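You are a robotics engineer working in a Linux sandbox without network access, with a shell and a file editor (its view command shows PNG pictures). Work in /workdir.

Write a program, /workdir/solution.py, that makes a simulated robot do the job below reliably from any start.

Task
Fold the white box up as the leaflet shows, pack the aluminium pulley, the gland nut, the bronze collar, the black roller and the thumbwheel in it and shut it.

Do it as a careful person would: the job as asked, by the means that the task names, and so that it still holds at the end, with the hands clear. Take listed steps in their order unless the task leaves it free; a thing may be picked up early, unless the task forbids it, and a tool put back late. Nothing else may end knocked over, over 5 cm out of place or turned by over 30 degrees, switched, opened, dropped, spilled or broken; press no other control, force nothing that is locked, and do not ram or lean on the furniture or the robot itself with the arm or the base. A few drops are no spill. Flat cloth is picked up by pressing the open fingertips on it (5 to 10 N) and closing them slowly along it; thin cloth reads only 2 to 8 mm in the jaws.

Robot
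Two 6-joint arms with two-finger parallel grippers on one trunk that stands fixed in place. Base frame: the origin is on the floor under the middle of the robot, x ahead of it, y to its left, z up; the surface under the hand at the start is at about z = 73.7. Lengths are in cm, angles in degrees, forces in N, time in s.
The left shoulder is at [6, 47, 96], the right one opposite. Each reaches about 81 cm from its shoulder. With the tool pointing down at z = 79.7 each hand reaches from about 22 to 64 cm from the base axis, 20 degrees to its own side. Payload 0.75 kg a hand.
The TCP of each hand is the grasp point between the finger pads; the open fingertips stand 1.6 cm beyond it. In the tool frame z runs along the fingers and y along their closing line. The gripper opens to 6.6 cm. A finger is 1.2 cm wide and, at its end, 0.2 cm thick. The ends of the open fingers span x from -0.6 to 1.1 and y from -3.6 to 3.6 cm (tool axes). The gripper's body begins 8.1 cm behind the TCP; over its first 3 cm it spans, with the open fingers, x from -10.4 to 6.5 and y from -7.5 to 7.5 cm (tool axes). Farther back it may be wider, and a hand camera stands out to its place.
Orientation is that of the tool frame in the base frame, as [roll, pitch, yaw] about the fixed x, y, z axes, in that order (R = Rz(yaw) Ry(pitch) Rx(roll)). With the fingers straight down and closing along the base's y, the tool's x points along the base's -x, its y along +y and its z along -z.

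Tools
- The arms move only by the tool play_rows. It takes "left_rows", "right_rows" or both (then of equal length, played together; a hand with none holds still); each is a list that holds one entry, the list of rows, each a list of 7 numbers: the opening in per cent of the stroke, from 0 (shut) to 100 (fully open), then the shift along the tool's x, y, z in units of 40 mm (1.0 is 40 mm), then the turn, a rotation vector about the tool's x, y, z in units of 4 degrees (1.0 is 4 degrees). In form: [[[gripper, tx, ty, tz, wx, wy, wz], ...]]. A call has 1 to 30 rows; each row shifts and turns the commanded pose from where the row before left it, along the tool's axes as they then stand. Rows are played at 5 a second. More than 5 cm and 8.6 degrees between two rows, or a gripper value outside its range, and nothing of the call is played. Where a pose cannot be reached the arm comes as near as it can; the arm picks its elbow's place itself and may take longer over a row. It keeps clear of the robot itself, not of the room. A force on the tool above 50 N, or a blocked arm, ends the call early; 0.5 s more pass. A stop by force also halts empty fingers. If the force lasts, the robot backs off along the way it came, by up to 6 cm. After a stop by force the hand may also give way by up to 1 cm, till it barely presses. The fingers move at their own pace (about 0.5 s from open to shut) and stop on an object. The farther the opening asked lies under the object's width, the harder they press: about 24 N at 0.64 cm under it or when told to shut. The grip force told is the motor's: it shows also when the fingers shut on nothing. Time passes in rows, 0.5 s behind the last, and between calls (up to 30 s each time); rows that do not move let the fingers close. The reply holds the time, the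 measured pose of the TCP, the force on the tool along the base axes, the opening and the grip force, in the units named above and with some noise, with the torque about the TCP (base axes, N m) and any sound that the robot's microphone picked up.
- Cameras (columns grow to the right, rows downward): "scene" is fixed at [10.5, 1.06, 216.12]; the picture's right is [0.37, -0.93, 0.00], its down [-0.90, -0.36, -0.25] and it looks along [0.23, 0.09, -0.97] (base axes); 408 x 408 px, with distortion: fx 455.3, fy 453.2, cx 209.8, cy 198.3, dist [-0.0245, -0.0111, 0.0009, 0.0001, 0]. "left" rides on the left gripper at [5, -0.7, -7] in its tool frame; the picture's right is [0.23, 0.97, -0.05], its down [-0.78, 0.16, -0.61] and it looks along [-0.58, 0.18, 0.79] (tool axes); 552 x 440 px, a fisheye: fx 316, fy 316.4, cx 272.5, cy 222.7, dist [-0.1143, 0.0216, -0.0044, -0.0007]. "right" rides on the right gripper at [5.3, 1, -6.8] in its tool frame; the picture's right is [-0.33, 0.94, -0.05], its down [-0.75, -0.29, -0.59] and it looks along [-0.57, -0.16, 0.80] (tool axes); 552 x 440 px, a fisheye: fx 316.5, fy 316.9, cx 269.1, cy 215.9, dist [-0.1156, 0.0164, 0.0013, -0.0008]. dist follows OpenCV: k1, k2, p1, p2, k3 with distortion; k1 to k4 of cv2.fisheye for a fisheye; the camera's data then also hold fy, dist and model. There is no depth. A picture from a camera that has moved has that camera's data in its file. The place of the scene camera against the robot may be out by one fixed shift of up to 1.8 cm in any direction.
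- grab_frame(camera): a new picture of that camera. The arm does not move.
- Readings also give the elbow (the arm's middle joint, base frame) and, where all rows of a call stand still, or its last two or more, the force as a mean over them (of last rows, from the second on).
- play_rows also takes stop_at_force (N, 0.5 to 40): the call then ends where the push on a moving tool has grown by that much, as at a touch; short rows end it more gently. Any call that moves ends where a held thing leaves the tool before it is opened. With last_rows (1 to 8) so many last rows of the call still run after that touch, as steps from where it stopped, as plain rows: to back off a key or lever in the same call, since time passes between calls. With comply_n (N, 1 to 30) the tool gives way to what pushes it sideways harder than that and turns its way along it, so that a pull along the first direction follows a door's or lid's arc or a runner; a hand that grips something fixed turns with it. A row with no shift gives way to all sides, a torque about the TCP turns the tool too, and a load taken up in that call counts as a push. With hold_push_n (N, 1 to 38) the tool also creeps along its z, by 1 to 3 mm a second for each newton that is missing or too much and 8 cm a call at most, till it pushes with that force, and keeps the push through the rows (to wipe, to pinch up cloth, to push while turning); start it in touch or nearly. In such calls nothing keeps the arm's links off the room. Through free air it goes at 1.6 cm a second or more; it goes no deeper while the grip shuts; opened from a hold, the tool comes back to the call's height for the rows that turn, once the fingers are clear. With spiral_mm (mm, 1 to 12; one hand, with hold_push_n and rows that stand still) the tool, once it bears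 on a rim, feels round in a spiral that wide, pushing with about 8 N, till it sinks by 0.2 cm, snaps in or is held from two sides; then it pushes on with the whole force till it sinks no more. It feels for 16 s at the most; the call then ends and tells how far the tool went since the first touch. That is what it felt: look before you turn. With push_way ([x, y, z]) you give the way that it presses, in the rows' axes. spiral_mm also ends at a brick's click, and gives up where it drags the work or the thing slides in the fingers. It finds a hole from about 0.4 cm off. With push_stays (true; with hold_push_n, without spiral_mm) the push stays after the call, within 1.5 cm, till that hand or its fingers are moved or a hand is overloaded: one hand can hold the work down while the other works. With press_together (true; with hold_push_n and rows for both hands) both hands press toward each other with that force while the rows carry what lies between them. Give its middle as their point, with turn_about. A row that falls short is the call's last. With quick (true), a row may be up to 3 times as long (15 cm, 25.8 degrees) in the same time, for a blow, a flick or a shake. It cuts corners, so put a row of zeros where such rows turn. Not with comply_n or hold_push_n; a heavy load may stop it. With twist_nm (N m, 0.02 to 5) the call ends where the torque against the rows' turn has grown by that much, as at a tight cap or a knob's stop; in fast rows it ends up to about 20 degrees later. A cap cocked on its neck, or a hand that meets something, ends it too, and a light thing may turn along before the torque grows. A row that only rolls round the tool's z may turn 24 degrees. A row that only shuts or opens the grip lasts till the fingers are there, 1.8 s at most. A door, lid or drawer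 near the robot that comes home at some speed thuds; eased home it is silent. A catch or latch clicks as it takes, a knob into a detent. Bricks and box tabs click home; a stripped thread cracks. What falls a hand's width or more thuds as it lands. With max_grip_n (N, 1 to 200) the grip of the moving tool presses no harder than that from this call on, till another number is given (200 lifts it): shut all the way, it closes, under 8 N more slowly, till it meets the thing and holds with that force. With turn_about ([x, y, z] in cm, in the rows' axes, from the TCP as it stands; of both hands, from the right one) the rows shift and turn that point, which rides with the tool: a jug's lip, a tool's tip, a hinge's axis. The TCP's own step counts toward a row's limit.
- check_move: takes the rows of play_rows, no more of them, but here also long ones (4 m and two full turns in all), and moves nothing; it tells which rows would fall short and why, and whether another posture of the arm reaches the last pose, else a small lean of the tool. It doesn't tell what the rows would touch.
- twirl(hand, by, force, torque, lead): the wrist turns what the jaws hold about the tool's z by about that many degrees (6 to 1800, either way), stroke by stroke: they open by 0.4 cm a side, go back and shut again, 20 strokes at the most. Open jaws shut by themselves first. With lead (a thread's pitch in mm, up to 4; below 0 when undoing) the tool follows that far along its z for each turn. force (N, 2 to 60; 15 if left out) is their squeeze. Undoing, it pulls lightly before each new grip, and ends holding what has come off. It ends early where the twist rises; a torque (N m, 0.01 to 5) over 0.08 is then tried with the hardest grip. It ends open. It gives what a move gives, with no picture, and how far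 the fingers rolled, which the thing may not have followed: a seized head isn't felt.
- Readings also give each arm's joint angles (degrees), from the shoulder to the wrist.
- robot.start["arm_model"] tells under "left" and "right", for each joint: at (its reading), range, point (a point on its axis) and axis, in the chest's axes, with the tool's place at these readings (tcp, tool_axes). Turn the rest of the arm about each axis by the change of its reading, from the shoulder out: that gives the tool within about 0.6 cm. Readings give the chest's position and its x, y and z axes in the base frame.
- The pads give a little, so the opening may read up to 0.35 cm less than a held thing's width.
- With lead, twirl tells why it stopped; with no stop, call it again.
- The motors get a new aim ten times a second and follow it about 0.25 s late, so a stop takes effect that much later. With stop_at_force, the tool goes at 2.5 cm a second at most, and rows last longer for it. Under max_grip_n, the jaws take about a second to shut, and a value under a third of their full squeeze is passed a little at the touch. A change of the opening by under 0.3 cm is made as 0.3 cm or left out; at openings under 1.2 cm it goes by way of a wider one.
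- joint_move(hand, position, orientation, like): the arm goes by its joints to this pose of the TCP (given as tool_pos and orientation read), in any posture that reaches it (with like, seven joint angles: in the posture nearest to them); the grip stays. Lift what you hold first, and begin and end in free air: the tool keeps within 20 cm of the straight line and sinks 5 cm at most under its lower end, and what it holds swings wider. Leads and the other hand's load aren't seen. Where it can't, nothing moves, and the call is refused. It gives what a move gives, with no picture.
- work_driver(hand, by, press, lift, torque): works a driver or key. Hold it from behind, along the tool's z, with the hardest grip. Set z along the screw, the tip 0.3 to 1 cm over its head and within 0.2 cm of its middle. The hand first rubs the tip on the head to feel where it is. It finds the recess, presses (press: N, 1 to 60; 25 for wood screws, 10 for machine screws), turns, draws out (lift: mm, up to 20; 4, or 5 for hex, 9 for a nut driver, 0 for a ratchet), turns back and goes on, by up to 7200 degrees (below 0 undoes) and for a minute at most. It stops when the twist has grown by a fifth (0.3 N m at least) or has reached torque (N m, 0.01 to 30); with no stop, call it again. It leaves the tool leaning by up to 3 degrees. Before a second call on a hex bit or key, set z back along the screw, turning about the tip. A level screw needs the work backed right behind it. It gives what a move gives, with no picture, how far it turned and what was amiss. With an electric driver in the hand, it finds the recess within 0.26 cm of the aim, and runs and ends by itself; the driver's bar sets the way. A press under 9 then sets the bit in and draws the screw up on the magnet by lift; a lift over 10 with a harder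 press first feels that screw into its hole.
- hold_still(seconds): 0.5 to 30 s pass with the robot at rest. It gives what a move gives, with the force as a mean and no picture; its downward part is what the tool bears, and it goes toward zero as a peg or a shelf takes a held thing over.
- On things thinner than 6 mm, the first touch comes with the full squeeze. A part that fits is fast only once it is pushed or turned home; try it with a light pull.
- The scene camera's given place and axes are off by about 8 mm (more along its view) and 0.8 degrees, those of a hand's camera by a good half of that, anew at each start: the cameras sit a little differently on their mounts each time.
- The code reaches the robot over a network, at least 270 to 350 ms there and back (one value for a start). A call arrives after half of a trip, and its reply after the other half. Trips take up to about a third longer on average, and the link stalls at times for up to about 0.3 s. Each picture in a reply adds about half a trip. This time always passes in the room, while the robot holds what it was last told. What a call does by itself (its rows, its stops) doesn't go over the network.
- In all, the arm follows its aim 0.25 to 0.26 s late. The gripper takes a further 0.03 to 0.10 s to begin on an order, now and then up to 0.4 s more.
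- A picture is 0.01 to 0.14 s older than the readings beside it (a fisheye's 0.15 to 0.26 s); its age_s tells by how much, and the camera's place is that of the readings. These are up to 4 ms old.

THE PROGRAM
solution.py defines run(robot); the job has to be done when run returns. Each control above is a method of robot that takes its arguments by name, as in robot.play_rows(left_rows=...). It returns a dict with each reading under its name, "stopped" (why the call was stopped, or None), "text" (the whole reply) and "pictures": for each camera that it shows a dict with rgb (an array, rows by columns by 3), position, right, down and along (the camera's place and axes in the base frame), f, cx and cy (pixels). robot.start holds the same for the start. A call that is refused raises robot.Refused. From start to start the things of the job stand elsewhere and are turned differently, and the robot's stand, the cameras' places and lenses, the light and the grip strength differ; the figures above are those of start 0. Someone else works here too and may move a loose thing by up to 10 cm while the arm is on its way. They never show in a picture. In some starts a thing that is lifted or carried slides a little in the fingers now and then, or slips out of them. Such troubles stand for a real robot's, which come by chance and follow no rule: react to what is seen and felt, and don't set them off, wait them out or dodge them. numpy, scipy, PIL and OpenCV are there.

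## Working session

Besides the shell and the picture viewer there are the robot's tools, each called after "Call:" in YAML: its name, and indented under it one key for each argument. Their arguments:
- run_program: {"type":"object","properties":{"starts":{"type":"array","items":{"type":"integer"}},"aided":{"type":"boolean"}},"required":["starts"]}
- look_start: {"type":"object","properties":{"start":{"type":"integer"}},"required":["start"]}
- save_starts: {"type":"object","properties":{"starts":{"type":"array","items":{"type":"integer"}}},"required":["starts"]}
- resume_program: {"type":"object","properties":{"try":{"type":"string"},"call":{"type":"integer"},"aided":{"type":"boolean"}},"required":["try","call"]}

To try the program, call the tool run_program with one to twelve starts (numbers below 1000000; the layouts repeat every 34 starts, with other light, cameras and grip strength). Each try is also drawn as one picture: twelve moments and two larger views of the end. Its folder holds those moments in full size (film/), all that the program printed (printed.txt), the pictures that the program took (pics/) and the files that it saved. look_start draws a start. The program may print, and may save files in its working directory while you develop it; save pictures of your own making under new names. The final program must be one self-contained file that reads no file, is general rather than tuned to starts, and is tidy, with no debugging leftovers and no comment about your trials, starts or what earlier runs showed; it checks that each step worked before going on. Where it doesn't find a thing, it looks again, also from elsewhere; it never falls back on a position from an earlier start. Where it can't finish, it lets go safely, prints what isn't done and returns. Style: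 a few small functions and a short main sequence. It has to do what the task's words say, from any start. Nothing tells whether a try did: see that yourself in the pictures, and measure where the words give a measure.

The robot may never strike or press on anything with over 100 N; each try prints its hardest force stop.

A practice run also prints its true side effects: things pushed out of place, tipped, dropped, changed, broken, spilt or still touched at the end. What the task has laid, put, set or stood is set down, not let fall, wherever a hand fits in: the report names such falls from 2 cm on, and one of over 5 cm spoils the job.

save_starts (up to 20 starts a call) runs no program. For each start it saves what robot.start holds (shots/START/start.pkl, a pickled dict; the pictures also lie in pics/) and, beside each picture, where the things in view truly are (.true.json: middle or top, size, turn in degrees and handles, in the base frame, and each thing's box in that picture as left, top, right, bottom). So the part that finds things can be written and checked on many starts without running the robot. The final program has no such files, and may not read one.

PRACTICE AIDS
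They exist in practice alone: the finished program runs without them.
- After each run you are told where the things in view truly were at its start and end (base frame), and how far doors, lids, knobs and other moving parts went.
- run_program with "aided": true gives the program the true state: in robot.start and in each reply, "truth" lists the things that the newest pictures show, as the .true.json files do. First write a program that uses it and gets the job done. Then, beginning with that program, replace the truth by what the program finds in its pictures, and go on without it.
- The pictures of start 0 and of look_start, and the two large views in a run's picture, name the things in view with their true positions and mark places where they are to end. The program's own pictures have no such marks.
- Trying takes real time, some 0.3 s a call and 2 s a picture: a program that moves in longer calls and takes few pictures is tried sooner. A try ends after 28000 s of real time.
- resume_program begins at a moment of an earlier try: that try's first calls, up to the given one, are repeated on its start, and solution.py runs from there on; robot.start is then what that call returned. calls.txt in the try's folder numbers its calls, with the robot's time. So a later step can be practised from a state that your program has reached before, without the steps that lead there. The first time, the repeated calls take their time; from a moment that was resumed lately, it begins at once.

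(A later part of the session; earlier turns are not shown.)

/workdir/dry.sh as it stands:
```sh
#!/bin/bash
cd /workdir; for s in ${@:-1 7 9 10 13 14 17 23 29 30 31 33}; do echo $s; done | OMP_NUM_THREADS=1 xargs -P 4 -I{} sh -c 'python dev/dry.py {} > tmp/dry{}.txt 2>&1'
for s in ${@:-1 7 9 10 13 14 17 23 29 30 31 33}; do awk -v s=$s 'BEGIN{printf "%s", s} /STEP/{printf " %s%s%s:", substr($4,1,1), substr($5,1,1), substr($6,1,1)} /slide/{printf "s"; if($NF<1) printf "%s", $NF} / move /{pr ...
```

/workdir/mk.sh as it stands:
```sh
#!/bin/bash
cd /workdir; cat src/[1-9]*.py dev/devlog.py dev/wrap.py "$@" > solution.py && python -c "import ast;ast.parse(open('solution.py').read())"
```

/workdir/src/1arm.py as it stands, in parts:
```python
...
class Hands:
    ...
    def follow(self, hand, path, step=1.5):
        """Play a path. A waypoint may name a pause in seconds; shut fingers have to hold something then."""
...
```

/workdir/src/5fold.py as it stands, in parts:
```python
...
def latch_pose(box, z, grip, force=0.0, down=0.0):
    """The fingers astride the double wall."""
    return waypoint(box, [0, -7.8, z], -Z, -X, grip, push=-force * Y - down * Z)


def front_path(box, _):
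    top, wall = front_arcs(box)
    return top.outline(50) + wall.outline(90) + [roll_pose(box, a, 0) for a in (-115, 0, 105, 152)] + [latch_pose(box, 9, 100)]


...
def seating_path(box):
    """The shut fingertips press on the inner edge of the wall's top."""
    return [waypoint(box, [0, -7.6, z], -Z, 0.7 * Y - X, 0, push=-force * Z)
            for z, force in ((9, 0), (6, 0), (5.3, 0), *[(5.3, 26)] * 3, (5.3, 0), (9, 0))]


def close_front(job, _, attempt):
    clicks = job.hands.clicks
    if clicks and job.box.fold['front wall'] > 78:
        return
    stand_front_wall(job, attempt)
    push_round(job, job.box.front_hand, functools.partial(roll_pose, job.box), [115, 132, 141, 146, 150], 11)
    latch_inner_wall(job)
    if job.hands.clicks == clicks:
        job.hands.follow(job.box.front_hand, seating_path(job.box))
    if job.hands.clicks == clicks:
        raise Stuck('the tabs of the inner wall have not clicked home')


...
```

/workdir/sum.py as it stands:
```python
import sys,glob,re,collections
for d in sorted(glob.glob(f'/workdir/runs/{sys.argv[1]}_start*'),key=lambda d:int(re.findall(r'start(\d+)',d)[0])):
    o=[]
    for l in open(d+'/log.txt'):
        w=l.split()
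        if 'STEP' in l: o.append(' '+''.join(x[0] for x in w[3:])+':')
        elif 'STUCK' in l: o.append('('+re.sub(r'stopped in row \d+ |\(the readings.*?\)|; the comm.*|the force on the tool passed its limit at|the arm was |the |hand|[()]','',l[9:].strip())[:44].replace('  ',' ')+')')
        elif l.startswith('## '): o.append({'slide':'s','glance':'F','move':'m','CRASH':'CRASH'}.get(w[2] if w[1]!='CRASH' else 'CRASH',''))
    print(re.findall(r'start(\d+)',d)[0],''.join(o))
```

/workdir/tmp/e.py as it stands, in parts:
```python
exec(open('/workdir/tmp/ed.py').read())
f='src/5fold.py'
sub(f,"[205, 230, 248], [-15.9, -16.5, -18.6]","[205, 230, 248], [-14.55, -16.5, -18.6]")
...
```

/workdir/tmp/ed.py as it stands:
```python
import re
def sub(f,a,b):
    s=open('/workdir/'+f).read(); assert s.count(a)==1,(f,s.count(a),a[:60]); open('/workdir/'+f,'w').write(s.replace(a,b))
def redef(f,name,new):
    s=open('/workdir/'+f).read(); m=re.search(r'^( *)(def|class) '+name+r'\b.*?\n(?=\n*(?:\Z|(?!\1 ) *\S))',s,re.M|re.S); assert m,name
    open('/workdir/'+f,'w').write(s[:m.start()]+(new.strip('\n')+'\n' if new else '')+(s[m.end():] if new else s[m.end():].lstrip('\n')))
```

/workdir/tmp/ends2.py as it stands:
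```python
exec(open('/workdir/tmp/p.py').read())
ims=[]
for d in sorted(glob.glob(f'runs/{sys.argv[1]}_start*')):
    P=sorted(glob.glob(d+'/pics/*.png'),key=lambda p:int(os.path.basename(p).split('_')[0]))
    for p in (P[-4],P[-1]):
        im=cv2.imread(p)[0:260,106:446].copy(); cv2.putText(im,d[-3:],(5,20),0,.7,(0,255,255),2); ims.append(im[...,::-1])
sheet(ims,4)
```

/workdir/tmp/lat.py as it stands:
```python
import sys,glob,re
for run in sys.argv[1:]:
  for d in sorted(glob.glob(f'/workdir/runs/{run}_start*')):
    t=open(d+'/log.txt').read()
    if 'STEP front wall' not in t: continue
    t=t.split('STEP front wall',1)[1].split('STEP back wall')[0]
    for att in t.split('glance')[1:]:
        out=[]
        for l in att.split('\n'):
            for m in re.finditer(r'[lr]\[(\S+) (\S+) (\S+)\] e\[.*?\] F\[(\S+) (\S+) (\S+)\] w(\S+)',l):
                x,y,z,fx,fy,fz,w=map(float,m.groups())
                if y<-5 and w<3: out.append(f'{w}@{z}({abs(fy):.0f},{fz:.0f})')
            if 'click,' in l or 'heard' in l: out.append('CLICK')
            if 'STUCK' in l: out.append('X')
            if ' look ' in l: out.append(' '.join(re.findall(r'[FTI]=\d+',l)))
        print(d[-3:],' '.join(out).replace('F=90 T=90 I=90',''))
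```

```bash
cd /workdir/tmp && cat > e1.py <<'E'
from ed import *
sub('src/5fold.py','''    if job.hands.clicks == clicks:
        job.hands.follow(job.box.front_hand, seating_path(job.box))
''','''    job.hands.follow(job.box.front_hand, seating_path(job.box))
''')
sub('src/5fold.py',"""for a in (-115, 0, 105, 152)] + [latch_pose(box, 9, 100)]""","""for a in (-115, 0, 105, 152)] + seating_path(box)[:1]""")
sub('src/5fold.py','''"""The shut fingertips press on the inner edge of the wall's top."""''','''"""The shut fingertips press on the inner edge of the wall's top, which drives the tabs fully home."""''')
E
python e1.py; cd ..; ./dry.sh $(seq 112 123) 129 133; ./mk.sh; rm -rf bak/src_066; cp -r src bak/src_066
```

```text
112 fs:mms ns:s nfe: nbe: fbe:s ffe:s fw: bw:s fw: nw: f: P:m N:m C:m R:m T:m l:s 1129
113 fs:ms ns:s nfe: nbe: fbe:s ffe:ms fw: bw:s fw: nw: f: P:m N:m C:m R:mm T:m l: 1130
114 fs:s ns:ms nfe: nbe: fbe:s ffe:s fw: bw:ms fw: nw: f:s P:m N:m C:m R:m T:m l:s 1146
115 fs:ms ns:s nfe:s nbe:ms fbe:s ffe:s fw: bw:ms fw: nw: f:s P:m N:m C:m R:mm T:m l:s 1243
116 fs:s ns:s nfe: nbe: fbe:ms ffe:ms fw: bw:s fw: nw:s f:s0.5 P:m N:m C:m R:m T:mm l:s 1188
117 fs: ns:s nfe: nbe: fbe:s ffe:s fw: bw:ms fw: nw: f:s P:m N:m C:m R:m T:m l:s 1111
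118 fs:ms ns:ms nfe: nbe:s fbe:ms ffe:s fw: bw:s fw: nw: f:s P:m N:m C:m R:mm T:m l:s 1207
119 fs:m ns:mmms nfe: nbe: fbe:s ffe:s fw: bw:s fw: nw: f: P:m N:m C:m R:m T:m l: 1123
120 fs:mms ns:s nfe: nbe: fbe:s ffe:s fw: bw:s fw: nw: f:s P:m N:m C:m R:m T:m l:s 1157
121 fs:mms ns:s nfe: nbe: fbe:s ffe:s fw: bw:ms fw: nw: f:s P:m N:m C:m R:m T:m l:s 1176
122 fs:ms ns:s nfe: nbe: fbe:s ffe:s fw:m bw:s fw: nw: f: P:m N:m C:m R:m T:m l: 1099
123 fs:ms ns:s nfe: nbe: fbe:s ffe:s fw: bw:s fw: nw:s f:s0.3 P:m N:m C:m R:m T:m l:s 1165
129 fs:mms ns:ms nfe: nbe: fbe:s ffe:s fw: bw:s fw: nw:s f:s P:m N:m C:m R:m T:m l: 1178
133 fs:mmms ns:s nfe: nbe: fbe:ms ffe:s fw: bw:s fw: nw:s f:s P:m N:m C:m R:m T:m l:s 1211
```

Call:
run_program:
  starts: [146,147,148,149,150,151,152,153,154,155,156,157]

```text
start 146: the program ran to its end; ended at 1528 s after 761 calls; force stops 0; side effects: none; picture: runs/066_start146/film.png
truly, at the start (base frame, cm): white box middle [43.3, 2.2, 73.2], turned 0.0 degrees; aluminium pulley middle [31.8, 33.6, 74.0], turned -11.0 degrees; white box inside top [43.3, 2.4, 73.4], turned 0.0 degrees; gland nut middle [35.7, -20.8, 74.0], turned 179.0 degrees; bronze collar middle [32.6, 43.3, 74.1], turned -45.0 degrees; black roller middle [51.7, -25.6, 74.0], turned 5.0 degrees; thumbwheel middle [51.8, -33.1, 73.9], turned -58.0 degrees; white box left front ear middle [30.5, -8.5, 73.2], turned to -0.0 degrees (shut 90.0, open 0.0); white box wall top middle [43.2, -11.4, 73.2], turned to -0.0 degrees (shut 90.0, open 0.0); white box front wall middle [43.2, -8.5, 73.2], turned to -0.0 degrees (shut 90.0, open 0.0); white box inner wall middle [43.2, -14.2, 73.2], turned to -0.0 degrees (shut 90.0, open 0.0); white box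 lid middle [43.4, 23.1, 73.2], turned to 0.0 degrees (shut 90.0, open 0.0); white box left side middle [30.6, 2.3, 73.2], turned to 0.0 degrees (shut 90.0, open 0.0); white box lid flap middle [43.5, 32.9, 73.2], turned to 0.0 degrees (shut 90.0, open 0.0); white box left lid wing middle [31.8, 23.5, 73.2], turned to 0.0 degrees (shut 90.0, open 0.0); white box back wall middle [43.4, 12.9, 73.2], turned to -0.0 degrees (shut 90.0, open 0.0)
truly, at the end (base frame, cm): white box middle [36.9, 2.5, 73.2], turned -3.0 degrees; white box inside top [36.9, 2.7, 73.4], turned -3.0 degrees
truly, parts that move: white box left front ear turns from 90 (shut) to 0 (open) degrees: -0 at the start, -75.3 to 160.2 on the way, 89.6 at the end; white box wall top turns from 90 (shut) to 0 (open) degrees: -0 at the start, -0.2 to 97.8 on the way, 88.7 at the end; white box front wall turns from 90 (shut) to 0 (open) degrees: -0 at the start, -2.2 to 90.6 on the way, 89.4 at the end; white box inner wall turns from 90 (shut) to 0 (open) degrees: -0 at the start, -0 to 109.9 on the way, 90.5 at the end; white box lid turns from 90 (shut) to 0 (open) degrees: 0 at the start, 0 to 92.4 on the way, 92.4 at the end; white box left side turns from 90 (shut) to 0 (open) degrees: 0 at the start, 0 to 160.3 on the way, 89.5 at the end; white box lid flap turns from 90 (shut) to 0 (open) degrees: 0 at the start, -27.3 to 125.5 on the way, 87.7 at the end; white box left lid wing turns from 90 (shut) to 0 (open) degrees: 0 at the start, 0 to 155.1 on the way, 90.7 at the end

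start 147: the program ran to its end; ended at 1314 s after 628 calls; force stops 0; side effects: none; picture: runs/066_start147/film.png
truly, at the start (base frame, cm): white box middle [44.0, 2.5, 73.7], turned 0.0 degrees; aluminium pulley middle [47.5, 42.4, 74.5], turned 138.0 degrees; white box inside top [44.0, 2.7, 73.9], turned 0.0 degrees; gland nut middle [54.0, 37.8, 74.5], turned -105.0 degrees; bronze collar middle [40.6, -35.8, 74.6], turned -86.0 degrees; black roller middle [67.3, -23.8, 74.5], turned -90.0 degrees; thumbwheel middle [28.8, -24.9, 74.4], turned 105.0 degrees; white box left back ear middle [31.2, 13.1, 73.7], turned to 0.0 degrees (shut 90.0, open 0.0); white box left side middle [31.2, 2.4, 73.7], turned to 0.0 degrees (shut 90.0, open 0.0); white box left front ear middle [31.3, -8.3, 73.7], turned to -0.0 degrees (shut 90.0, open 0.0); white box left lid wing middle [32.2, 23.7, 73.7], turned to 0.0 degrees (shut 90.0, open 0.0); white box back wall middle [43.9, 13.3, 73.7], turned to -0.0 degrees (shut 90.0, open 0.0); white box lid middle [43.8, 23.5, 73.7], turned to 0.0 degrees (shut 90.0, open 0.0); white box front wall middle [44.0, -8.2, 73.7], turned to -0.0 degrees (shut 90.0, open 0.0); white box wall top middle [44.1, -11.1, 73.7], turned to -0.0 degrees (shut 90.0, open 0.0); white box inner wall middle [44.1, -13.9, 73.7], turned to -0.0 degrees (shut 90.0, open 0.0)
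truly, at the end (base frame, cm): white box inside top [33.7, 3.3, 73.9], turned -6.0 degrees; white box back wall middle [34.5, 11.3, 76.3], turned to 87.7 degrees (shut 90.0, open 0.0)
truly, parts that move: white box left back ear turns from 90 (shut) to 0 (open) degrees: 0 at the start, -76 to 158.5 on the way, 89.5 at the end; white box left side turns from 90 (shut) to 0 (open) degrees: 0 at the start, 0 to 160.6 on the way, 89.9 at the end; white box left front ear turns from 90 (shut) to 0 (open) degrees: -0 at the start, -76 to 160.6 on the way, 89.6 at the end; white box left lid wing turns from 90 (shut) to 0 (open) degrees: 0 at the start, 0 to 155.1 on the way, 88.9 at the end; white box back wall turns from 90 (shut) to 0 (open) degrees: -0 at the start, -3.6 to 90.5 on the way, 87.7 at the end; white box lid turns from 90 (shut) to 0 (open) degrees: 0 at the start, 0 to 94.8 on the way, 94.8 at the end; white box front wall turns from 90 (shut) to 0 (open) degrees: -0 at the start, -1.8 to 90.6 on the way, 89.4 at the end; white box wall top turns from 90 (shut) to 0 (open) degrees: -0 at the start, -0.2 to 97.3 on the way, 90.6 at the end

start 148: the program ran to its end; ended at 1262 s after 598 calls; force stops 0; side effects: none; picture: runs/066_start148/film.png
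truly, at the start (base frame, cm): white box middle [43.9, 9.1, 73.3], turned 173.0 degrees; aluminium pulley middle [36.0, -40.5, 74.1], turned -73.0 degrees; white box inside top [43.9, 9.0, 73.5], turned 173.0 degrees; gland nut middle [42.1, -44.0, 74.1], turned -56.0 degrees; bronze collar middle [36.8, 37.7, 74.2], turned -108.0 degrees; black roller middle [28.2, -32.1, 74.1], turned -7.0 degrees; thumbwheel middle [58.3, 34.6, 74.0], turned -93.0 degrees; white box lid flap middle [40.1, -21.3, 73.3], turned to 0.0 degrees (shut 90.0, open 0.0); white box lid middle [41.3, -11.6, 73.3], turned to 0.0 degrees (shut 90.0, open 0.0); white box right lid wing middle [29.7, -10.5, 73.3], turned to 0.0 degrees (shut 90.0, open 0.0); white box left lid wing middle [52.9, -13.4, 73.3], turned to 0.0 degrees (shut 90.0, open 0.0); white box back wall middle [42.6, -1.5, 73.3], turned to -0.0 degrees (shut 90.0, open 0.0); white box right back ear middle [30.0, 0.1, 73.3], turned to 0.0 degrees (shut 90.0, open 0.0); white box right side middle [31.3, 10.7, 73.3], turned to 0.0 degrees (shut 90.0, open 0.0); white box left back ear middle [55.2, -3.0, 73.3], turned to 0.0 degrees (shut 90.0, open 0.0); white box right front ear middle [32.7, 21.4, 73.3], turned to -0.0 degrees (shut 90.0, open 0.0)
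truly, at the end (base frame, cm): white box middle [36.8, -1.4, 73.3], turned 178.0 degrees; white box inside top [36.8, -1.6, 73.5], turned 178.0 degrees
truly, parts that move: white box lid flap turns from 90 (shut) to 0 (open) degrees: 0 at the start, -23.7 to 125.5 on the way, 85 at the end; white box lid turns from 90 (shut) to 0 (open) degrees: 0 at the start, 0 to 94.8 on the way, 94.8 at the end; white box right lid wing turns from 90 (shut) to 0 (open) degrees: 0 at the start, 0 to 153.8 on the way, 90.1 at the end; white box left lid wing turns from 90 (shut) to 0 (open) degrees: 0 at the start, 0 to 154.5 on the way, 90.5 at the end; white box back wall turns from 90 (shut) to 0 (open) degrees: -0 at the start, -2.1 to 90.5 on the way, 87.7 at the end; white box right back ear turns from 90 (shut) to 0 (open) degrees: 0 at the start, -74.9 to 160.3 on the way, 89.5 at the end; white box right side turns from 90 (shut) to 0 (open) degrees: 0 at the start, 0 to 160.1 on the way, 90 at the end; white box left back ear turns from 90 (shut) to 0 (open) degrees: 0 at the start, -75.2 to 159.7 on the way, 89.5 at the end

start 149: the program ran to its end; ended at 1421 s after 677 calls; force stops 0; side effects: none; picture: runs/066_start149/film.png
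truly, at the start (base frame, cm): white box middle [44.9, -10.0, 73.6], turned 39.0 degrees; aluminium pulley middle [37.9, -31.2, 74.4], turned -178.0 degrees; white box inside top [44.8, -9.9, 73.8], turned 39.0 degrees; gland nut middle [52.5, 29.3, 74.4], turned 178.0 degrees; bronze collar middle [45.8, 37.3, 74.5], turned 93.0 degrees; black roller middle [72.0, -25.5, 74.4], turned -6.0 degrees; thumbwheel middle [66.5, -38.7, 74.3], turned -38.0 degrees; white box lid middle [31.8, 6.3, 73.6], turned to 0.0 degrees (shut 90.0, open 0.0); white box right lid wing middle [40.8, 13.8, 73.6], turned to 0.0 degrees (shut 90.0, open 0.0); white box back wall middle [38.2, -1.7, 73.6], turned to -0.0 degrees (shut 90.0, open 0.0); white box lid flap middle [25.8, 13.9, 73.6], turned to 0.0 degrees (shut 90.0, open 0.0); white box left front ear middle [41.7, -26.4, 73.6], turned to -0.0 degrees (shut 90.0, open 0.0); white box right back ear middle [48.2, 6.2, 73.6], turned to 0.0 degrees (shut 90.0, open 0.0); white box left lid wing middle [22.5, -0.7, 73.6], turned to 0.0 degrees (shut 90.0, open 0.0); white box wall top middle [53.4, -20.7, 73.6], turned to -0.0 degrees (shut 90.0, open 0.0); white box inner wall middle [55.1, -22.9, 73.6], turned to -0.0 degrees (shut 90.0, open 0.0)
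truly, at the end (base frame, cm): white box inside top [39.5, 0.9, 73.8], turned 9.0 degrees
truly, parts that move: white box lid turns from 90 (shut) to 0 (open) degrees: 0 at the start, 0 to 92.8 on the way, 92.8 at the end; white box right lid wing turns from 90 (shut) to 0 (open) degrees: 0 at the start, 0 to 154.3 on the way, 90.7 at the end; white box back wall turns from 90 (shut) to 0 (open) degrees: -0 at the start, -3.3 to 90.5 on the way, 89.7 at the end; white box lid flap turns from 90 (shut) to 0 (open) degrees: 0 at the start, -30.8 to 127.2 on the way, 87.4 at the end; white box left front ear turns from 90 (shut) to 0 (open) degrees: -0 at the start, -78.9 to 161.2 on the way, 89.6 at the end; white box right back ear turns from 90 (shut) to 0 (open) degrees: 0 at the start, -76.2 to 161.8 on the way, 89.6 at the end; white box left lid wing turns from 90 (shut) to 0 (open) degrees: 0 at the start, 0 to 150.4 on the way, 88 at the end; white box wall top turns from 90 (shut) to 0 (open) degrees: -0 at the start, -0.2 to 98.1 on the way, 87.9 at the end

start 150: the program ran to its end; ended at 1340 s after 621 calls; force stops 0; side effects: none; picture: runs/066_start150/film.png
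truly, at the start (base frame, cm): white box middle [44.0, -3.3, 75.0], turned 174.0 degrees; aluminium pulley middle [37.4, -40.9, 75.8], turned 174.0 degrees; white box inside top [44.0, -3.5, 75.2], turned 174.0 degrees; gland nut middle [63.5, -31.6, 75.8], turned 44.0 degrees; bronze collar middle [46.2, 26.6, 75.9], turned -147.0 degrees; black roller middle [55.4, 40.5, 75.8], turned -87.0 degrees; thumbwheel middle [72.4, -41.1, 75.7], turned -74.0 degrees; white box right front ear middle [32.5, 8.7, 75.0], turned to -0.0 degrees (shut 90.0, open 0.0); white box right side middle [31.4, -2.0, 75.0], turned to -0.0 degrees (shut 90.0, open 0.0); white box front wall middle [45.2, 7.3, 75.0], turned to -0.0 degrees (shut 90.0, open 0.0); white box wall top middle [45.5, 10.2, 75.0], turned to -0.0 degrees (shut 90.0, open 0.0); white box inner wall middle [45.8, 13.0, 75.0], turned to -0.0 degrees (shut 90.0, open 0.0); white box right back ear middle [30.3, -12.6, 75.0], turned to 0.0 degrees (shut 90.0, open 0.0); white box back wall middle [42.9, -14.0, 75.0], turned to -0.0 degrees (shut 90.0, open 0.0); white box left front ear middle [57.8, 6.0, 75.0], turned to -0.0 degrees (shut 90.0, open 0.0); white box left side middle [56.7, -4.7, 75.0], turned to 0.0 degrees (shut 90.0, open 0.0)
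truly, at the end (base frame, cm): white box inside top [41.7, -1.8, 75.2], turned 175.0 degrees
truly, parts that move: white box right front ear turns from 90 (shut) to 0 (open) degrees: -0 at the start, -78.9 to 160 on the way, 89.6 at the end; white box right side turns from 90 (shut) to 0 (open) degrees: -0 at the start, -0.1 to 161.3 on the way, 90.1 at the end; white box front wall turns from 90 (shut) to 0 (open) degrees: -0 at the start, -4.4 to 90.6 on the way, 89.4 at the end; white box wall top turns from 90 (shut) to 0 (open) degrees: -0 at the start, -0 to 97.4 on the way, 90.3 at the end; white box inner wall turns from 90 (shut) to 0 (open) degrees: -0 at the start, -0 to 110 on the way, 88.9 at the end; white box right back ear turns from 90 (shut) to 0 (open) degrees: 0 at the start, -78.9 to 162.5 on the way, 89.5 at the end; white box back wall turns from 90 (shut) to 0 (open) degrees: -0 at the start, -2.7 to 90.5 on the way, 88 at the end; white box left front ear turns from 90 (shut) to 0 (open) degrees: -0 at the start, -76.6 to 156.2 on the way, 89.6 at the end

start 151: the program ran to its end; ended at 1321 s after 639 calls; force stops 0; side effects: none; picture: runs/066_start151/film.png
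truly, at the start (base frame, cm): white box middle [40.0, -10.8, 73.6], turned 0.0 degrees; aluminium pulley middle [48.7, -41.0, 74.4], turned -21.0 degrees; white box inside top [40.0, -10.7, 73.8], turned 0.0 degrees; gland nut middle [29.0, -46.1, 74.4], turned -105.0 degrees; bronze collar middle [50.5, 33.8, 74.5], turned 149.0 degrees; black roller middle [63.4, 38.6, 74.4], turned -47.0 degrees; thumbwheel middle [38.4, -36.8, 74.3], turned -54.0 degrees; white box left back ear middle [27.4, -0.1, 73.6], turned to 0.0 degrees (shut 90.0, open 0.0); white box inner wall middle [39.8, -27.3, 73.6], turned to -0.0 degrees (shut 90.0, open 0.0); white box wall top middle [39.9, -24.5, 73.6], turned to -0.0 degrees (shut 90.0, open 0.0); white box left lid wing middle [28.5, 10.5, 73.6], turned to 0.0 degrees (shut 90.0, open 0.0); white box front wall middle [39.9, -21.6, 73.6], turned to -0.0 degrees (shut 90.0, open 0.0); white box back wall middle [40.1, -0.1, 73.6], turned to -0.0 degrees (shut 90.0, open 0.0); white box left front ear middle [27.2, -21.5, 73.6], turned to -0.0 degrees (shut 90.0, open 0.0); white box lid middle [40.1, 10.1, 73.6], turned to 0.0 degrees (shut 90.0, open 0.0); white box left side middle [27.2, -10.7, 73.6], turned to 0.0 degrees (shut 90.0, open 0.0)
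truly, at the end (base frame, cm): white box middle [35.9, 1.1, 73.6], turned -3.0 degrees; white box inside top [35.9, 1.3, 73.8], turned -3.0 degrees
truly, parts that move: white box left back ear turns from 90 (shut) to 0 (open) degrees: 0 at the start, -76.1 to 160.6 on the way, 89.5 at the end; white box inner wall turns from 90 (shut) to 0 (open) degrees: -0 at the start, -0 to 110.2 on the way, 89 at the end; white box wall top turns from 90 (shut) to 0 (open) degrees: -0 at the start, -0.2 to 97.4 on the way, 90.2 at the end; white box left lid wing turns from 90 (shut) to 0 (open) degrees: 0 at the start, 0 to 155 on the way, 90.6 at the end; white box front wall turns from 90 (shut) to 0 (open) degrees: -0 at the start, -2.6 to 90.5 on the way, 89.4 at the end; white box back wall turns from 90 (shut) to 0 (open) degrees: -0 at the start, -3.1 to 90.5 on the way, 88.5 at the end; white box left front ear turns from 90 (shut) to 0 (open) degrees: -0 at the start, -76.1 to 160.9 on the way, 89.6 at the end; white box lid turns from 90 (shut) to 0 (open) degrees: 0 at the start, 0 to 93.9 on the way, 93.9 at the end

start 152: the program ran to its end; ended at 1441 s after 671 calls; force stops 0; side effects: none; picture: runs/066_start152/film.png
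truly, at the start (base frame, cm): white box middle [43.2, -6.0, 73.7], turned 29.0 degrees; aluminium pulley middle [40.2, -34.8, 74.4], turned 12.0 degrees; white box inside top [43.1, -5.9, 73.8], turned 29.0 degrees; gland nut middle [31.4, -31.3, 74.4], turned -62.0 degrees; bronze collar middle [53.1, -29.9, 74.5], turned 45.0 degrees; black roller middle [64.7, 8.9, 74.4], turned -127.0 degrees; thumbwheel middle [39.7, 35.3, 74.4], turned 120.0 degrees; white box lid middle [32.9, 12.2, 73.7], turned to -0.0 degrees (shut 90.0, open 0.0); white box back wall middle [37.9, 3.3, 73.7], turned to -0.0 degrees (shut 90.0, open 0.0); white box right lid wing middle [42.9, 18.2, 73.7], turned to 0.0 degrees (shut 90.0, open 0.0); white box lid flap middle [28.1, 20.7, 73.7], turned to 0.0 degrees (shut 90.0, open 0.0); white box left lid wing middle [22.6, 6.8, 73.7], turned to 0.0 degrees (shut 90.0, open 0.0); white box right back ear middle [49.0, 9.5, 73.7], turned to 0.0 degrees (shut 90.0, open 0.0); white box left back ear middle [26.9, -3.0, 73.7], turned to 0.0 degrees (shut 90.0, open 0.0); white box left front ear middle [37.4, -21.6, 73.7], turned to -0.0 degrees (shut 90.0, open 0.0); white box left side middle [32.1, -12.3, 73.7], turned to 0.0 degrees (shut 90.0, open 0.0)
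truly, at the end (base frame, cm): white box middle [35.0, 2.4, 73.7], turned -5.0 degrees; white box inside top [35.0, 2.5, 73.8], turned -5.0 degrees; white box back wall middle [35.7, 10.6, 76.2], turned to 87.7 degrees (shut 90.0, open 0.0)
truly, parts that move: white box lid turns from 90 (shut) to 0 (open) degrees: -0 at the start, -0 to 94.8 on the way, 94.8 at the end; white box back wall turns from 90 (shut) to 0 (open) degrees: -0 at the start, -1.5 to 90.5 on the way, 87.7 at the end; white box right lid wing turns from 90 (shut) to 0 (open) degrees: 0 at the start, 0 to 153.7 on the way, 90.2 at the end; white box lid flap turns from 90 (shut) to 0 (open) degrees: 0 at the start, -30.3 to 124.9 on the way, 84.9 at the end; white box left lid wing turns from 90 (shut) to 0 (open) degrees: 0 at the start, 0 to 155.7 on the way, 91.1 at the end; white box right back ear turns from 90 (shut) to 0 (open) degrees: 0 at the start, -77.5 to 160 on the way, 89.5 at the end; white box left back ear turns from 90 (shut) to 0 (open) degrees: 0 at the start, -77 to 160.7 on the way, 89.5 at the end; white box left front ear turns from 90 (shut) to 0 (open) degrees: -0 at the start, -77 to 160 on the way, 89.6 at the end

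start 153: the program ran to its end; ended at 1254 s after 579 calls; force stops 0; side effects: none; picture: runs/066_start153/film.png
truly, at the start (base frame, cm): white box middle [36.5, -3.3, 73.3], turned -16.0 degrees; aluminium pulley middle [60.9, 25.8, 74.0], turned -154.0 degrees; white box inside top [36.5, -3.1, 73.4], turned -16.0 degrees; gland nut middle [34.9, -27.7, 74.0], turned 141.0 degrees; bronze collar middle [47.4, -24.3, 74.1], turned -59.0 degrees; black roller middle [27.3, 34.4, 74.0], turned 8.0 degrees; thumbwheel middle [29.5, -28.1, 74.0], turned 34.0 degrees; white box inner wall middle [31.9, -19.1, 73.3], turned to -0.0 degrees (shut 90.0, open 0.0); white box wall top middle [32.7, -16.4, 73.3], turned to -0.0 degrees (shut 90.0, open 0.0); white box front wall middle [33.5, -13.6, 73.3], turned to -0.0 degrees (shut 90.0, open 0.0); white box right front ear middle [45.7, -17.1, 73.3], turned to -0.0 degrees (shut 90.0, open 0.0); white box left front ear middle [21.3, -10.1, 73.3], turned to -0.0 degrees (shut 90.0, open 0.0); white box right side middle [48.7, -6.8, 73.3], turned to 0.0 degrees (shut 90.0, open 0.0); white box left back ear middle [27.2, 10.5, 73.3], turned to 0.0 degrees (shut 90.0, open 0.0); white box left lid wing middle [31.2, 20.4, 73.3], turned to 0.0 degrees (shut 90.0, open 0.0); white box back wall middle [39.5, 7.0, 73.3], turned to -0.0 degrees (shut 90.0, open 0.0)
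truly, at the end (base frame, cm): white box middle [34.5, 2.5, 73.3], turned -1.0 degrees; white box inside top [34.5, 2.7, 73.4], turned -1.0 degrees
truly, parts that move: white box inner wall turns from 90 (shut) to 0 (open) degrees: -0 at the start, -0 to 110.1 on the way, 88.3 at the end; white box wall top turns from 90 (shut) to 0 (open) degrees: -0 at the start, -0.2 to 97.5 on the way, 90.9 at the end; white box front wall turns from 90 (shut) to 0 (open) degrees: -0 at the start, -0.5 to 90.6 on the way, 89.4 at the end; white box right front ear turns from 90 (shut) to 0 (open) degrees: -0 at the start, -72.8 to 157.6 on the way, 89.6 at the end; white box left front ear turns from 90 (shut) to 0 (open) degrees: -0 at the start, -72.4 to 158.8 on the way, 89.6 at the end; white box right side turns from 90 (shut) to 0 (open) degrees: 0 at the start, 0 to 159.5 on the way, 90 at the end; white box left back ear turns from 90 (shut) to 0 (open) degrees: 0 at the start, -72.3 to 158.9 on the way, 89.5 at the end; white box left lid wing turns from 90 (shut) to 0 (open) degrees: 0 at the start, 0 to 154.2 on the way, 90.4 at the end

start 154: the program ran to its end; ended at 1307 s after 617 calls; force stops 0; side effects: none; picture: runs/066_start154/film.png
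truly, at the start (base frame, cm): white box middle [45.5, -8.2, 73.6], turned 14.0 degrees; aluminium pulley middle [49.2, 44.7, 74.3], turned 139.0 degrees; white box inside top [45.4, -8.1, 73.7], turned 14.0 degrees; gland nut middle [52.0, -40.8, 74.3], turned -177.0 degrees; bronze collar middle [54.2, 23.1, 74.4], turned 169.0 degrees; black roller middle [43.3, -37.9, 74.3], turned -145.0 degrees; thumbwheel middle [52.8, -28.3, 74.3], turned 140.0 degrees; white box left lid wing middle [29.1, 9.7, 73.6], turned to 0.0 degrees (shut 90.0, open 0.0); white box left back ear middle [30.6, -0.8, 73.6], turned to 0.0 degrees (shut 90.0, open 0.0); white box lid middle [40.6, 12.1, 73.6], turned to 0.0 degrees (shut 90.0, open 0.0); white box back wall middle [42.9, 2.2, 73.6], turned to -0.0 degrees (shut 90.0, open 0.0); white box left front ear middle [35.6, -21.7, 73.6], turned to -0.0 degrees (shut 90.0, open 0.0); white box left side middle [33.1, -11.2, 73.6], turned to 0.0 degrees (shut 90.0, open 0.0); white box lid flap middle [38.3, 21.6, 73.6], turned to 0.0 degrees (shut 90.0, open 0.0); white box inner wall middle [49.3, -24.2, 73.6], turned to -0.0 degrees (shut 90.0, open 0.0); white box wall top middle [48.6, -21.5, 73.6], turned to -0.0 degrees (shut 90.0, open 0.0)
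truly, at the end (base frame, cm): white box inside top [35.2, 3.9, 73.7], turned -8.0 degrees; white box back wall middle [36.3, 11.9, 76.1], turned to 87.7 degrees (shut 90.0, open 0.0)
truly, parts that move: white box left lid wing turns from 90 (shut) to 0 (open) degrees: 0 at the start, 0 to 152.4 on the way, 89.4 at the end; white box left back ear turns from 90 (shut) to 0 (open) degrees: 0 at the start, -75.6 to 159.1 on the way, 89.5 at the end; white box lid turns from 90 (shut) to 0 (open) degrees: 0 at the start, -0.1 to 94.8 on the way, 94.8 at the end; white box back wall turns from 90 (shut) to 0 (open) degrees: -0 at the start, -1.3 to 90.5 on the way, 87.7 at the end; white box left front ear turns from 90 (shut) to 0 (open) degrees: -0 at the start, -75.7 to 159.9 on the way, 89.6 at the end; white box left side turns from 90 (shut) to 0 (open) degrees: 0 at the start, 0 to 160.4 on the way, 90 at the end; white box lid flap turns from 90 (shut) to 0 (open) degrees: 0 at the start, -31.7 to 125.4 on the way, 85 at the end; white box inner wall turns from 90 (shut) to 0 (open) degrees: -0 at the start, -0 to 109.8 on the way, 88.5 at the end

start 155: the program ran to its end; ended at 1320 s after 628 calls; force stops 0; side effects: none; picture: runs/066_start155/film.png
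truly, at the start (base frame, cm): white box middle [46.4, -6.6, 73.9], turned 15.0 degrees; aluminium pulley middle [32.1, -24.6, 74.6], turned 13.0 degrees; white box inside top [46.3, -6.5, 74.0], turned 15.0 degrees; gland nut middle [37.7, -38.6, 74.6], turned -146.0 degrees; bronze collar middle [55.6, 37.1, 74.7], turned -118.0 degrees; black roller middle [45.6, 39.9, 74.6], turned 25.0 degrees; thumbwheel middle [42.9, -30.7, 74.6], turned 133.0 degrees; white box left front ear middle [36.9, -20.3, 73.9], turned to -0.0 degrees (shut 90.0, open 0.0); white box front wall middle [49.2, -17.0, 73.9], turned to -0.0 degrees (shut 90.0, open 0.0); white box wall top middle [49.9, -19.8, 73.9], turned to -0.0 degrees (shut 90.0, open 0.0); white box left lid wing middle [29.6, 10.8, 73.9], turned to 0.0 degrees (shut 90.0, open 0.0); white box inner wall middle [50.7, -22.5, 73.9], turned to -0.0 degrees (shut 90.0, open 0.0); white box left side middle [34.1, -10.0, 73.9], turned to 0.0 degrees (shut 90.0, open 0.0); white box lid middle [40.9, 13.6, 73.9], turned to 0.0 degrees (shut 90.0, open 0.0); white box left back ear middle [31.3, 0.3, 73.9], turned to 0.0 degrees (shut 90.0, open 0.0); white box lid flap middle [38.4, 23.0, 73.9], turned to 0.0 degrees (shut 90.0, open 0.0)
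truly, at the end (base frame, cm): white box middle [37.5, 3.5, 73.9], turned -6.0 degrees; white box inside top [37.5, 3.6, 74.0], turned -6.0 degrees
truly, parts that move: white box left front ear turns from 90 (shut) to 0 (open) degrees: -0 at the start, -72.5 to 159.3 on the way, 89.6 at the end; white box front wall turns from 90 (shut) to 0 (open) degrees: -0 at the start, -0.9 to 90.5 on the way, 89.4 at the end; white box wall top turns from 90 (shut) to 0 (open) degrees: -0 at the start, -0.2 to 97.4 on the way, 89.8 at the end; white box left lid wing turns from 90 (shut) to 0 (open) degrees: 0 at the start, 0 to 153.1 on the way, 89.8 at the end; white box inner wall turns from 90 (shut) to 0 (open) degrees: -0 at the start, -0 to 110.4 on the way, 89.4 at the end; white box left side turns from 90 (shut) to 0 (open) degrees: 0 at the start, 0 to 159.4 on the way, 90 at the end; white box lid turns from 90 (shut) to 0 (open) degrees: 0 at the start, 0 to 94.1 on the way, 94 at the end; white box left back ear turns from 90 (shut) to 0 (open) degrees: 0 at the start, -72.4 to 159.8 on the way, 89.5 at the end

start 156: the program ran to its end; ended at 1273 s after 610 calls; force stops 0; side effects: none; picture: runs/066_start156/film.png
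truly, at the start (base frame, cm): white box middle [40.8, -1.2, 73.4], turned 6.0 degrees; aluminium pulley middle [61.4, -15.9, 74.1], turned -131.0 degrees; white box inside top [40.8, -1.1, 73.5], turned 6.0 degrees; gland nut middle [63.2, 35.4, 74.1], turned 80.0 degrees; bronze collar middle [38.9, 42.7, 74.2], turned 12.0 degrees; black roller middle [41.6, -28.3, 74.1], turned -86.0 degrees; thumbwheel middle [29.5, -25.7, 74.1], turned -51.0 degrees; white box inner wall middle [42.5, -17.6, 73.4], turned to -0.0 degrees (shut 90.0, open 0.0); white box wall top middle [42.2, -14.8, 73.4], turned to -0.0 degrees (shut 90.0, open 0.0); white box front wall middle [41.9, -11.9, 73.4], turned to -0.0 degrees (shut 90.0, open 0.0); white box left front ear middle [29.3, -13.3, 73.4], turned to -0.0 degrees (shut 90.0, open 0.0); white box left side middle [28.2, -2.6, 73.4], turned to 0.0 degrees (shut 90.0, open 0.0); white box right front ear middle [54.6, -10.6, 73.4], turned to -0.0 degrees (shut 90.0, open 0.0); white box left lid wing middle [27.0, 18.7, 73.4], turned to 0.0 degrees (shut 90.0, open 0.0); white box left back ear middle [27.1, 8.0, 73.4], turned to 0.0 degrees (shut 90.0, open 0.0); white box lid middle [38.6, 19.6, 73.4], turned to 0.0 degrees (shut 90.0, open 0.0)
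truly, at the end (base frame, cm): white box middle [33.4, 2.8, 73.4], turned -9.0 degrees; white box inside top [33.4, 2.9, 73.5], turned -9.0 degrees
truly, parts that move: white box inner wall turns from 90 (shut) to 0 (open) degrees: -0 at the start, -0 to 110.1 on the way, 88.7 at the end; white box wall top turns from 90 (shut) to 0 (open) degrees: -0 at the start, -0.2 to 97.4 on the way, 90.5 at the end; white box front wall turns from 90 (shut) to 0 (open) degrees: -0 at the start, -2.6 to 90.5 on the way, 89.4 at the end; white box left front ear turns from 90 (shut) to 0 (open) degrees: -0 at the start, -76 to 159.7 on the way, 89.6 at the end; white box left side turns from 90 (shut) to 0 (open) degrees: 0 at the start, 0 to 160.4 on the way, 89.7 at the end; white box right front ear turns from 90 (shut) to 0 (open) degrees: -0 at the start, -74.9 to 157.4 on the way, 89.6 at the end; white box left lid wing turns from 90 (shut) to 0 (open) degrees: 0 at the start, 0 to 154.2 on the way, 90.4 at the end; white box left back ear turns from 90 (shut) to 0 (open) degrees: 0 at the start, -76 to 158.1 on the way, 89.5 at the end

start 157: the program ran to its end; ended at 1451 s after 701 calls; force stops 0; side effects: none; picture: runs/066_start157/film.png
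truly, at the start (base frame, cm): white box middle [48.3, -3.2, 74.0], turned 3.0 degrees; aluminium pulley middle [47.0, -43.4, 74.7], turned -100.0 degrees; white box inside top [48.3, -3.1, 74.1], turned 3.0 degrees; gland nut middle [57.5, 41.1, 74.7], turned -35.0 degrees; bronze collar middle [65.6, 23.6, 74.8], turned -36.0 degrees; black roller middle [39.5, -35.5, 74.7], turned -171.0 degrees; thumbwheel middle [58.2, -42.9, 74.7], turned 22.0 degrees; white box left back ear middle [35.1, 6.8, 74.0], turned to 0.0 degrees (shut 90.0, open 0.0); white box left side middle [35.6, -3.9, 74.0], turned to 0.0 degrees (shut 90.0, open 0.0); white box left lid wing middle [35.6, 17.4, 74.0], turned to 0.0 degrees (shut 90.0, open 0.0); white box inner wall middle [49.2, -19.7, 74.0], turned to -0.0 degrees (shut 90.0, open 0.0); white box back wall middle [47.8, 7.5, 74.0], turned to -0.0 degrees (shut 90.0, open 0.0); white box wall top middle [49.0, -16.8, 74.0], turned to -0.0 degrees (shut 90.0, open 0.0); white box left front ear middle [36.2, -14.6, 74.0], turned to -0.0 degrees (shut 90.0, open 0.0); white box front wall middle [48.9, -14.0, 74.0], turned to -0.0 degrees (shut 90.0, open 0.0); white box lid middle [47.3, 17.7, 74.0], turned to 0.0 degrees (shut 90.0, open 0.0)
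truly, at the end (base frame, cm): white box inside top [42.7, 2.7, 74.1], turned 2.0 degrees
truly, parts that move: white box left back ear turns from 90 (shut) to 0 (open) degrees: 0 at the start, -78.9 to 159.8 on the way, 89.6 at the end; white box left side turns from 90 (shut) to 0 (open) degrees: 0 at the start, -0.7 to 161.3 on the way, 90.5 at the end; white box left lid wing turns from 90 (shut) to 0 (open) degrees: 0 at the start, 0 to 155.8 on the way, 90.1 at the end; white box inner wall turns from 90 (shut) to 0 (open) degrees: -0 at the start, -0 to 109.9 on the way, 89.3 at the end; white box back wall turns from 90 (shut) to 0 (open) degrees: -0 at the start, -1.3 to 90.5 on the way, 89.4 at the end; white box wall top turns from 90 (shut) to 0 (open) degrees: -0 at the start, -0.3 to 98.2 on the way, 89.9 at the end; white box left front ear turns from 90 (shut) to 0 (open) degrees: -0 at the start, -78.9 to 162.6 on the way, 89.6 at the end; white box front wall turns from 90 (shut) to 0 (open) degrees: -0 at the start, -1.1 to 90.6 on the way, 89.4 at the end
```

```bash
cd /workdir; python sum.py 066; cat runs/066_start*/printed.txt | head; python tmp/lat.py 066; python tmp/ends2.py 066
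```

```text
146  fs:mmsF ns:sF nfe:F nbe:F fbe:sF ffe:sF fw:F bw:sF fw:F nw:F f:sFs P:m N:m C:(bronze collar is not to be seen)m R:m T:m l:sF
147  fs:msF ns:msF nfe:F nbe:F fbe:sF ffe:sF fw:F bw:sF fw:F nw:F f:sFs P:m N:m C:m R:mm T:m l:sF
148  fs:sF ns:msF nfe:F nbe:F fbe:sF ffe:sF fw:F bw:msF fw:F nw:F f:Fs P:m N:m C:m R:m T:m l:sF
149  fs:msF ns:msF nfe:F nbe:F fbe:ssF ffe:sF fw:F(tabs of inner wall have not clicked home)F bw:msF fw:F nw:F f:Fs P:m N:m C:m R:mm T:m l:sF
150  fs:sF ns:msF nfe:F nbe:F fbe:msF ffe:sF fw:F bw:sF fw:F nw:F f:sFs P:m N:m C:m R:m T:mm l:sF
151  fs:F(far side has not come up)F ns:msF(near side has not come up)F nfe:F nbe:F fbe:sF ffe:sF fw:F bw:sF fw:F nw:F f:Fs P:m N:m C:m R:m T:m l:sF
152  fs:msF ns:mmsF nfe:sF nbe:sF fbe:msF ffe:sF fw:F bw:sF fw:F nw:F f:sFs P:m N:m C:m R:mm T:m l:sF
153  fs:mF ns:mmmsF nfe:F nbe:F fbe:sF ffe:sF fw:F bw:sF fw:F nw:F f:F P:m N:m C:m R:m T:m l:F
154  fs:mmsF ns:sF nfe:F nbe:F fbe:sF ffe:sF fw:F bw:sF fw:F nw:F f:sFs P:m N:m C:m R:m T:m l:sF
155  fs:mmsF ns:sF nfe:F nbe:sF fbe:sF ffe:sF fw:F bw:sF fw:F nw:F f:sFs P:m N:m C:m R:m T:m l:sF
156  fs:msF ns:mmsF nfe:F nbe:F fbe:sF ffe:sF fw:F bw:sF fw:F nw:F f:sFs P:m N:m C:m R:m T:m l:F
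157  fs:msF ns:sF nfe:F nbe:F fbe:sF ffe:sF fw:F(tabs of inner wall have not clicked home)mF bw:sF fw:sF nw:F f:sFs P:m N:m C:m R:m T:m l:sssF
146 1.9@1.5(22,-12) 1.5@1.5(19,-11) 0.8@1.4(26,-12) 1.5@1.4(16,-5) 1.4@1.2(10,10) 1.4@0.8(7,13) CLICK 1.4@0.5(3,10) 0.0@9.0(0,-5) 0.0@30.8(3,2) 
147 1.5@1.5(17,-8) 0.8@1.4(21,-10) 1.5@1.3(23,-8) CLICK 1.4@0.9(5,12) 0.0@9.0(2,-6) 0.0@30.5(3,4) 
148 0.8@1.3(19,-10) 1.5@1.2(20,-5) 1.5@1.1(10,10) CLICK 1.5@0.7(8,10) 1.4@0.3(9,8) 0.0@8.8(0,-7) 0.0@30.8(2,3) 
149 2.1@1.5(21,-11) 1.9@1.6(30,-10) 1.7@1.7(32,-8) 1.5@1.5(12,13) 0.0@8.8(1,-5) X F=50 T=90 I=84
149 0.8@0.8(21,-16) 1.5@0.8(18,-10) 1.4@0.7(7,11) CLICK 0.0@9.0(0,-6) 0.0@30.2(2,3) 
150 0.8@1.3(14,-8) 1.4@1.3(22,-6) CLICK 1.4@1.0(8,13) 1.4@0.6(8,11) 0.0@9.1(1,-5) 0.0@29.1(2,2) 
151 0.8@1.5(16,-5) 1.4@1.4(21,-6) 1.4@1.0(12,8) 1.4@0.5(6,8) CLICK 0.0@9.0(2,-6) 0.0@30.5(2,4) 
152 0.8@1.4(12,-7) 1.4@1.4(21,-4) 1.4@1.2(10,11) CLICK 1.4@0.8(11,11) 1.4@0.5(10,9) 0.0@9.0(1,-6) 0.0@30.3(2,3) 
153 0.8@1.2(16,-8) 1.5@1.1(21,-7) CLICK 1.4@0.6(8,11) 1.4@0.3(2,8) 0.0@9.0(0,-5) 0.0@30.8(2,3) 
154 1.9@1.7(14,-7) 0.8@1.7(26,-8) 1.6@1.6(20,-5) CLICK 1.5@1.3(9,18) 1.5@1.0(6,15) 0.0@9.0(1,-5) 0.0@30.5(2,4) 
155 0.8@1.4(19,-10) 1.4@1.3(20,-7) CLICK 1.4@0.9(14,10) 1.4@0.5(9,8) 0.0@9.1(0,-6) 0.0@30.4(2,2) 
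156 0.8@1.5(14,-7) 1.4@1.5(18,-4) 1.4@1.2(9,11) CLICK 1.4@0.7(12,10) 1.3@0.5(10,9) 0.0@9.1(0,-6) 0.0@30.7(1,3) 
157 2.1@1.7(20,-10) 1.9@1.8(36,-10) 1.8@1.7(25,-5) 1.7@1.6(9,16) 0.0@9.0(0,-5) X F=50 T=86 I=88
157 1.3@1.1(19,-12) 0.8@1.1(28,-12) 1.4@1.1(17,-8) 1.3@0.6(5,11) CLICK 0.0@9.0(0,-5) 0.0@30.0(2,2) 
```

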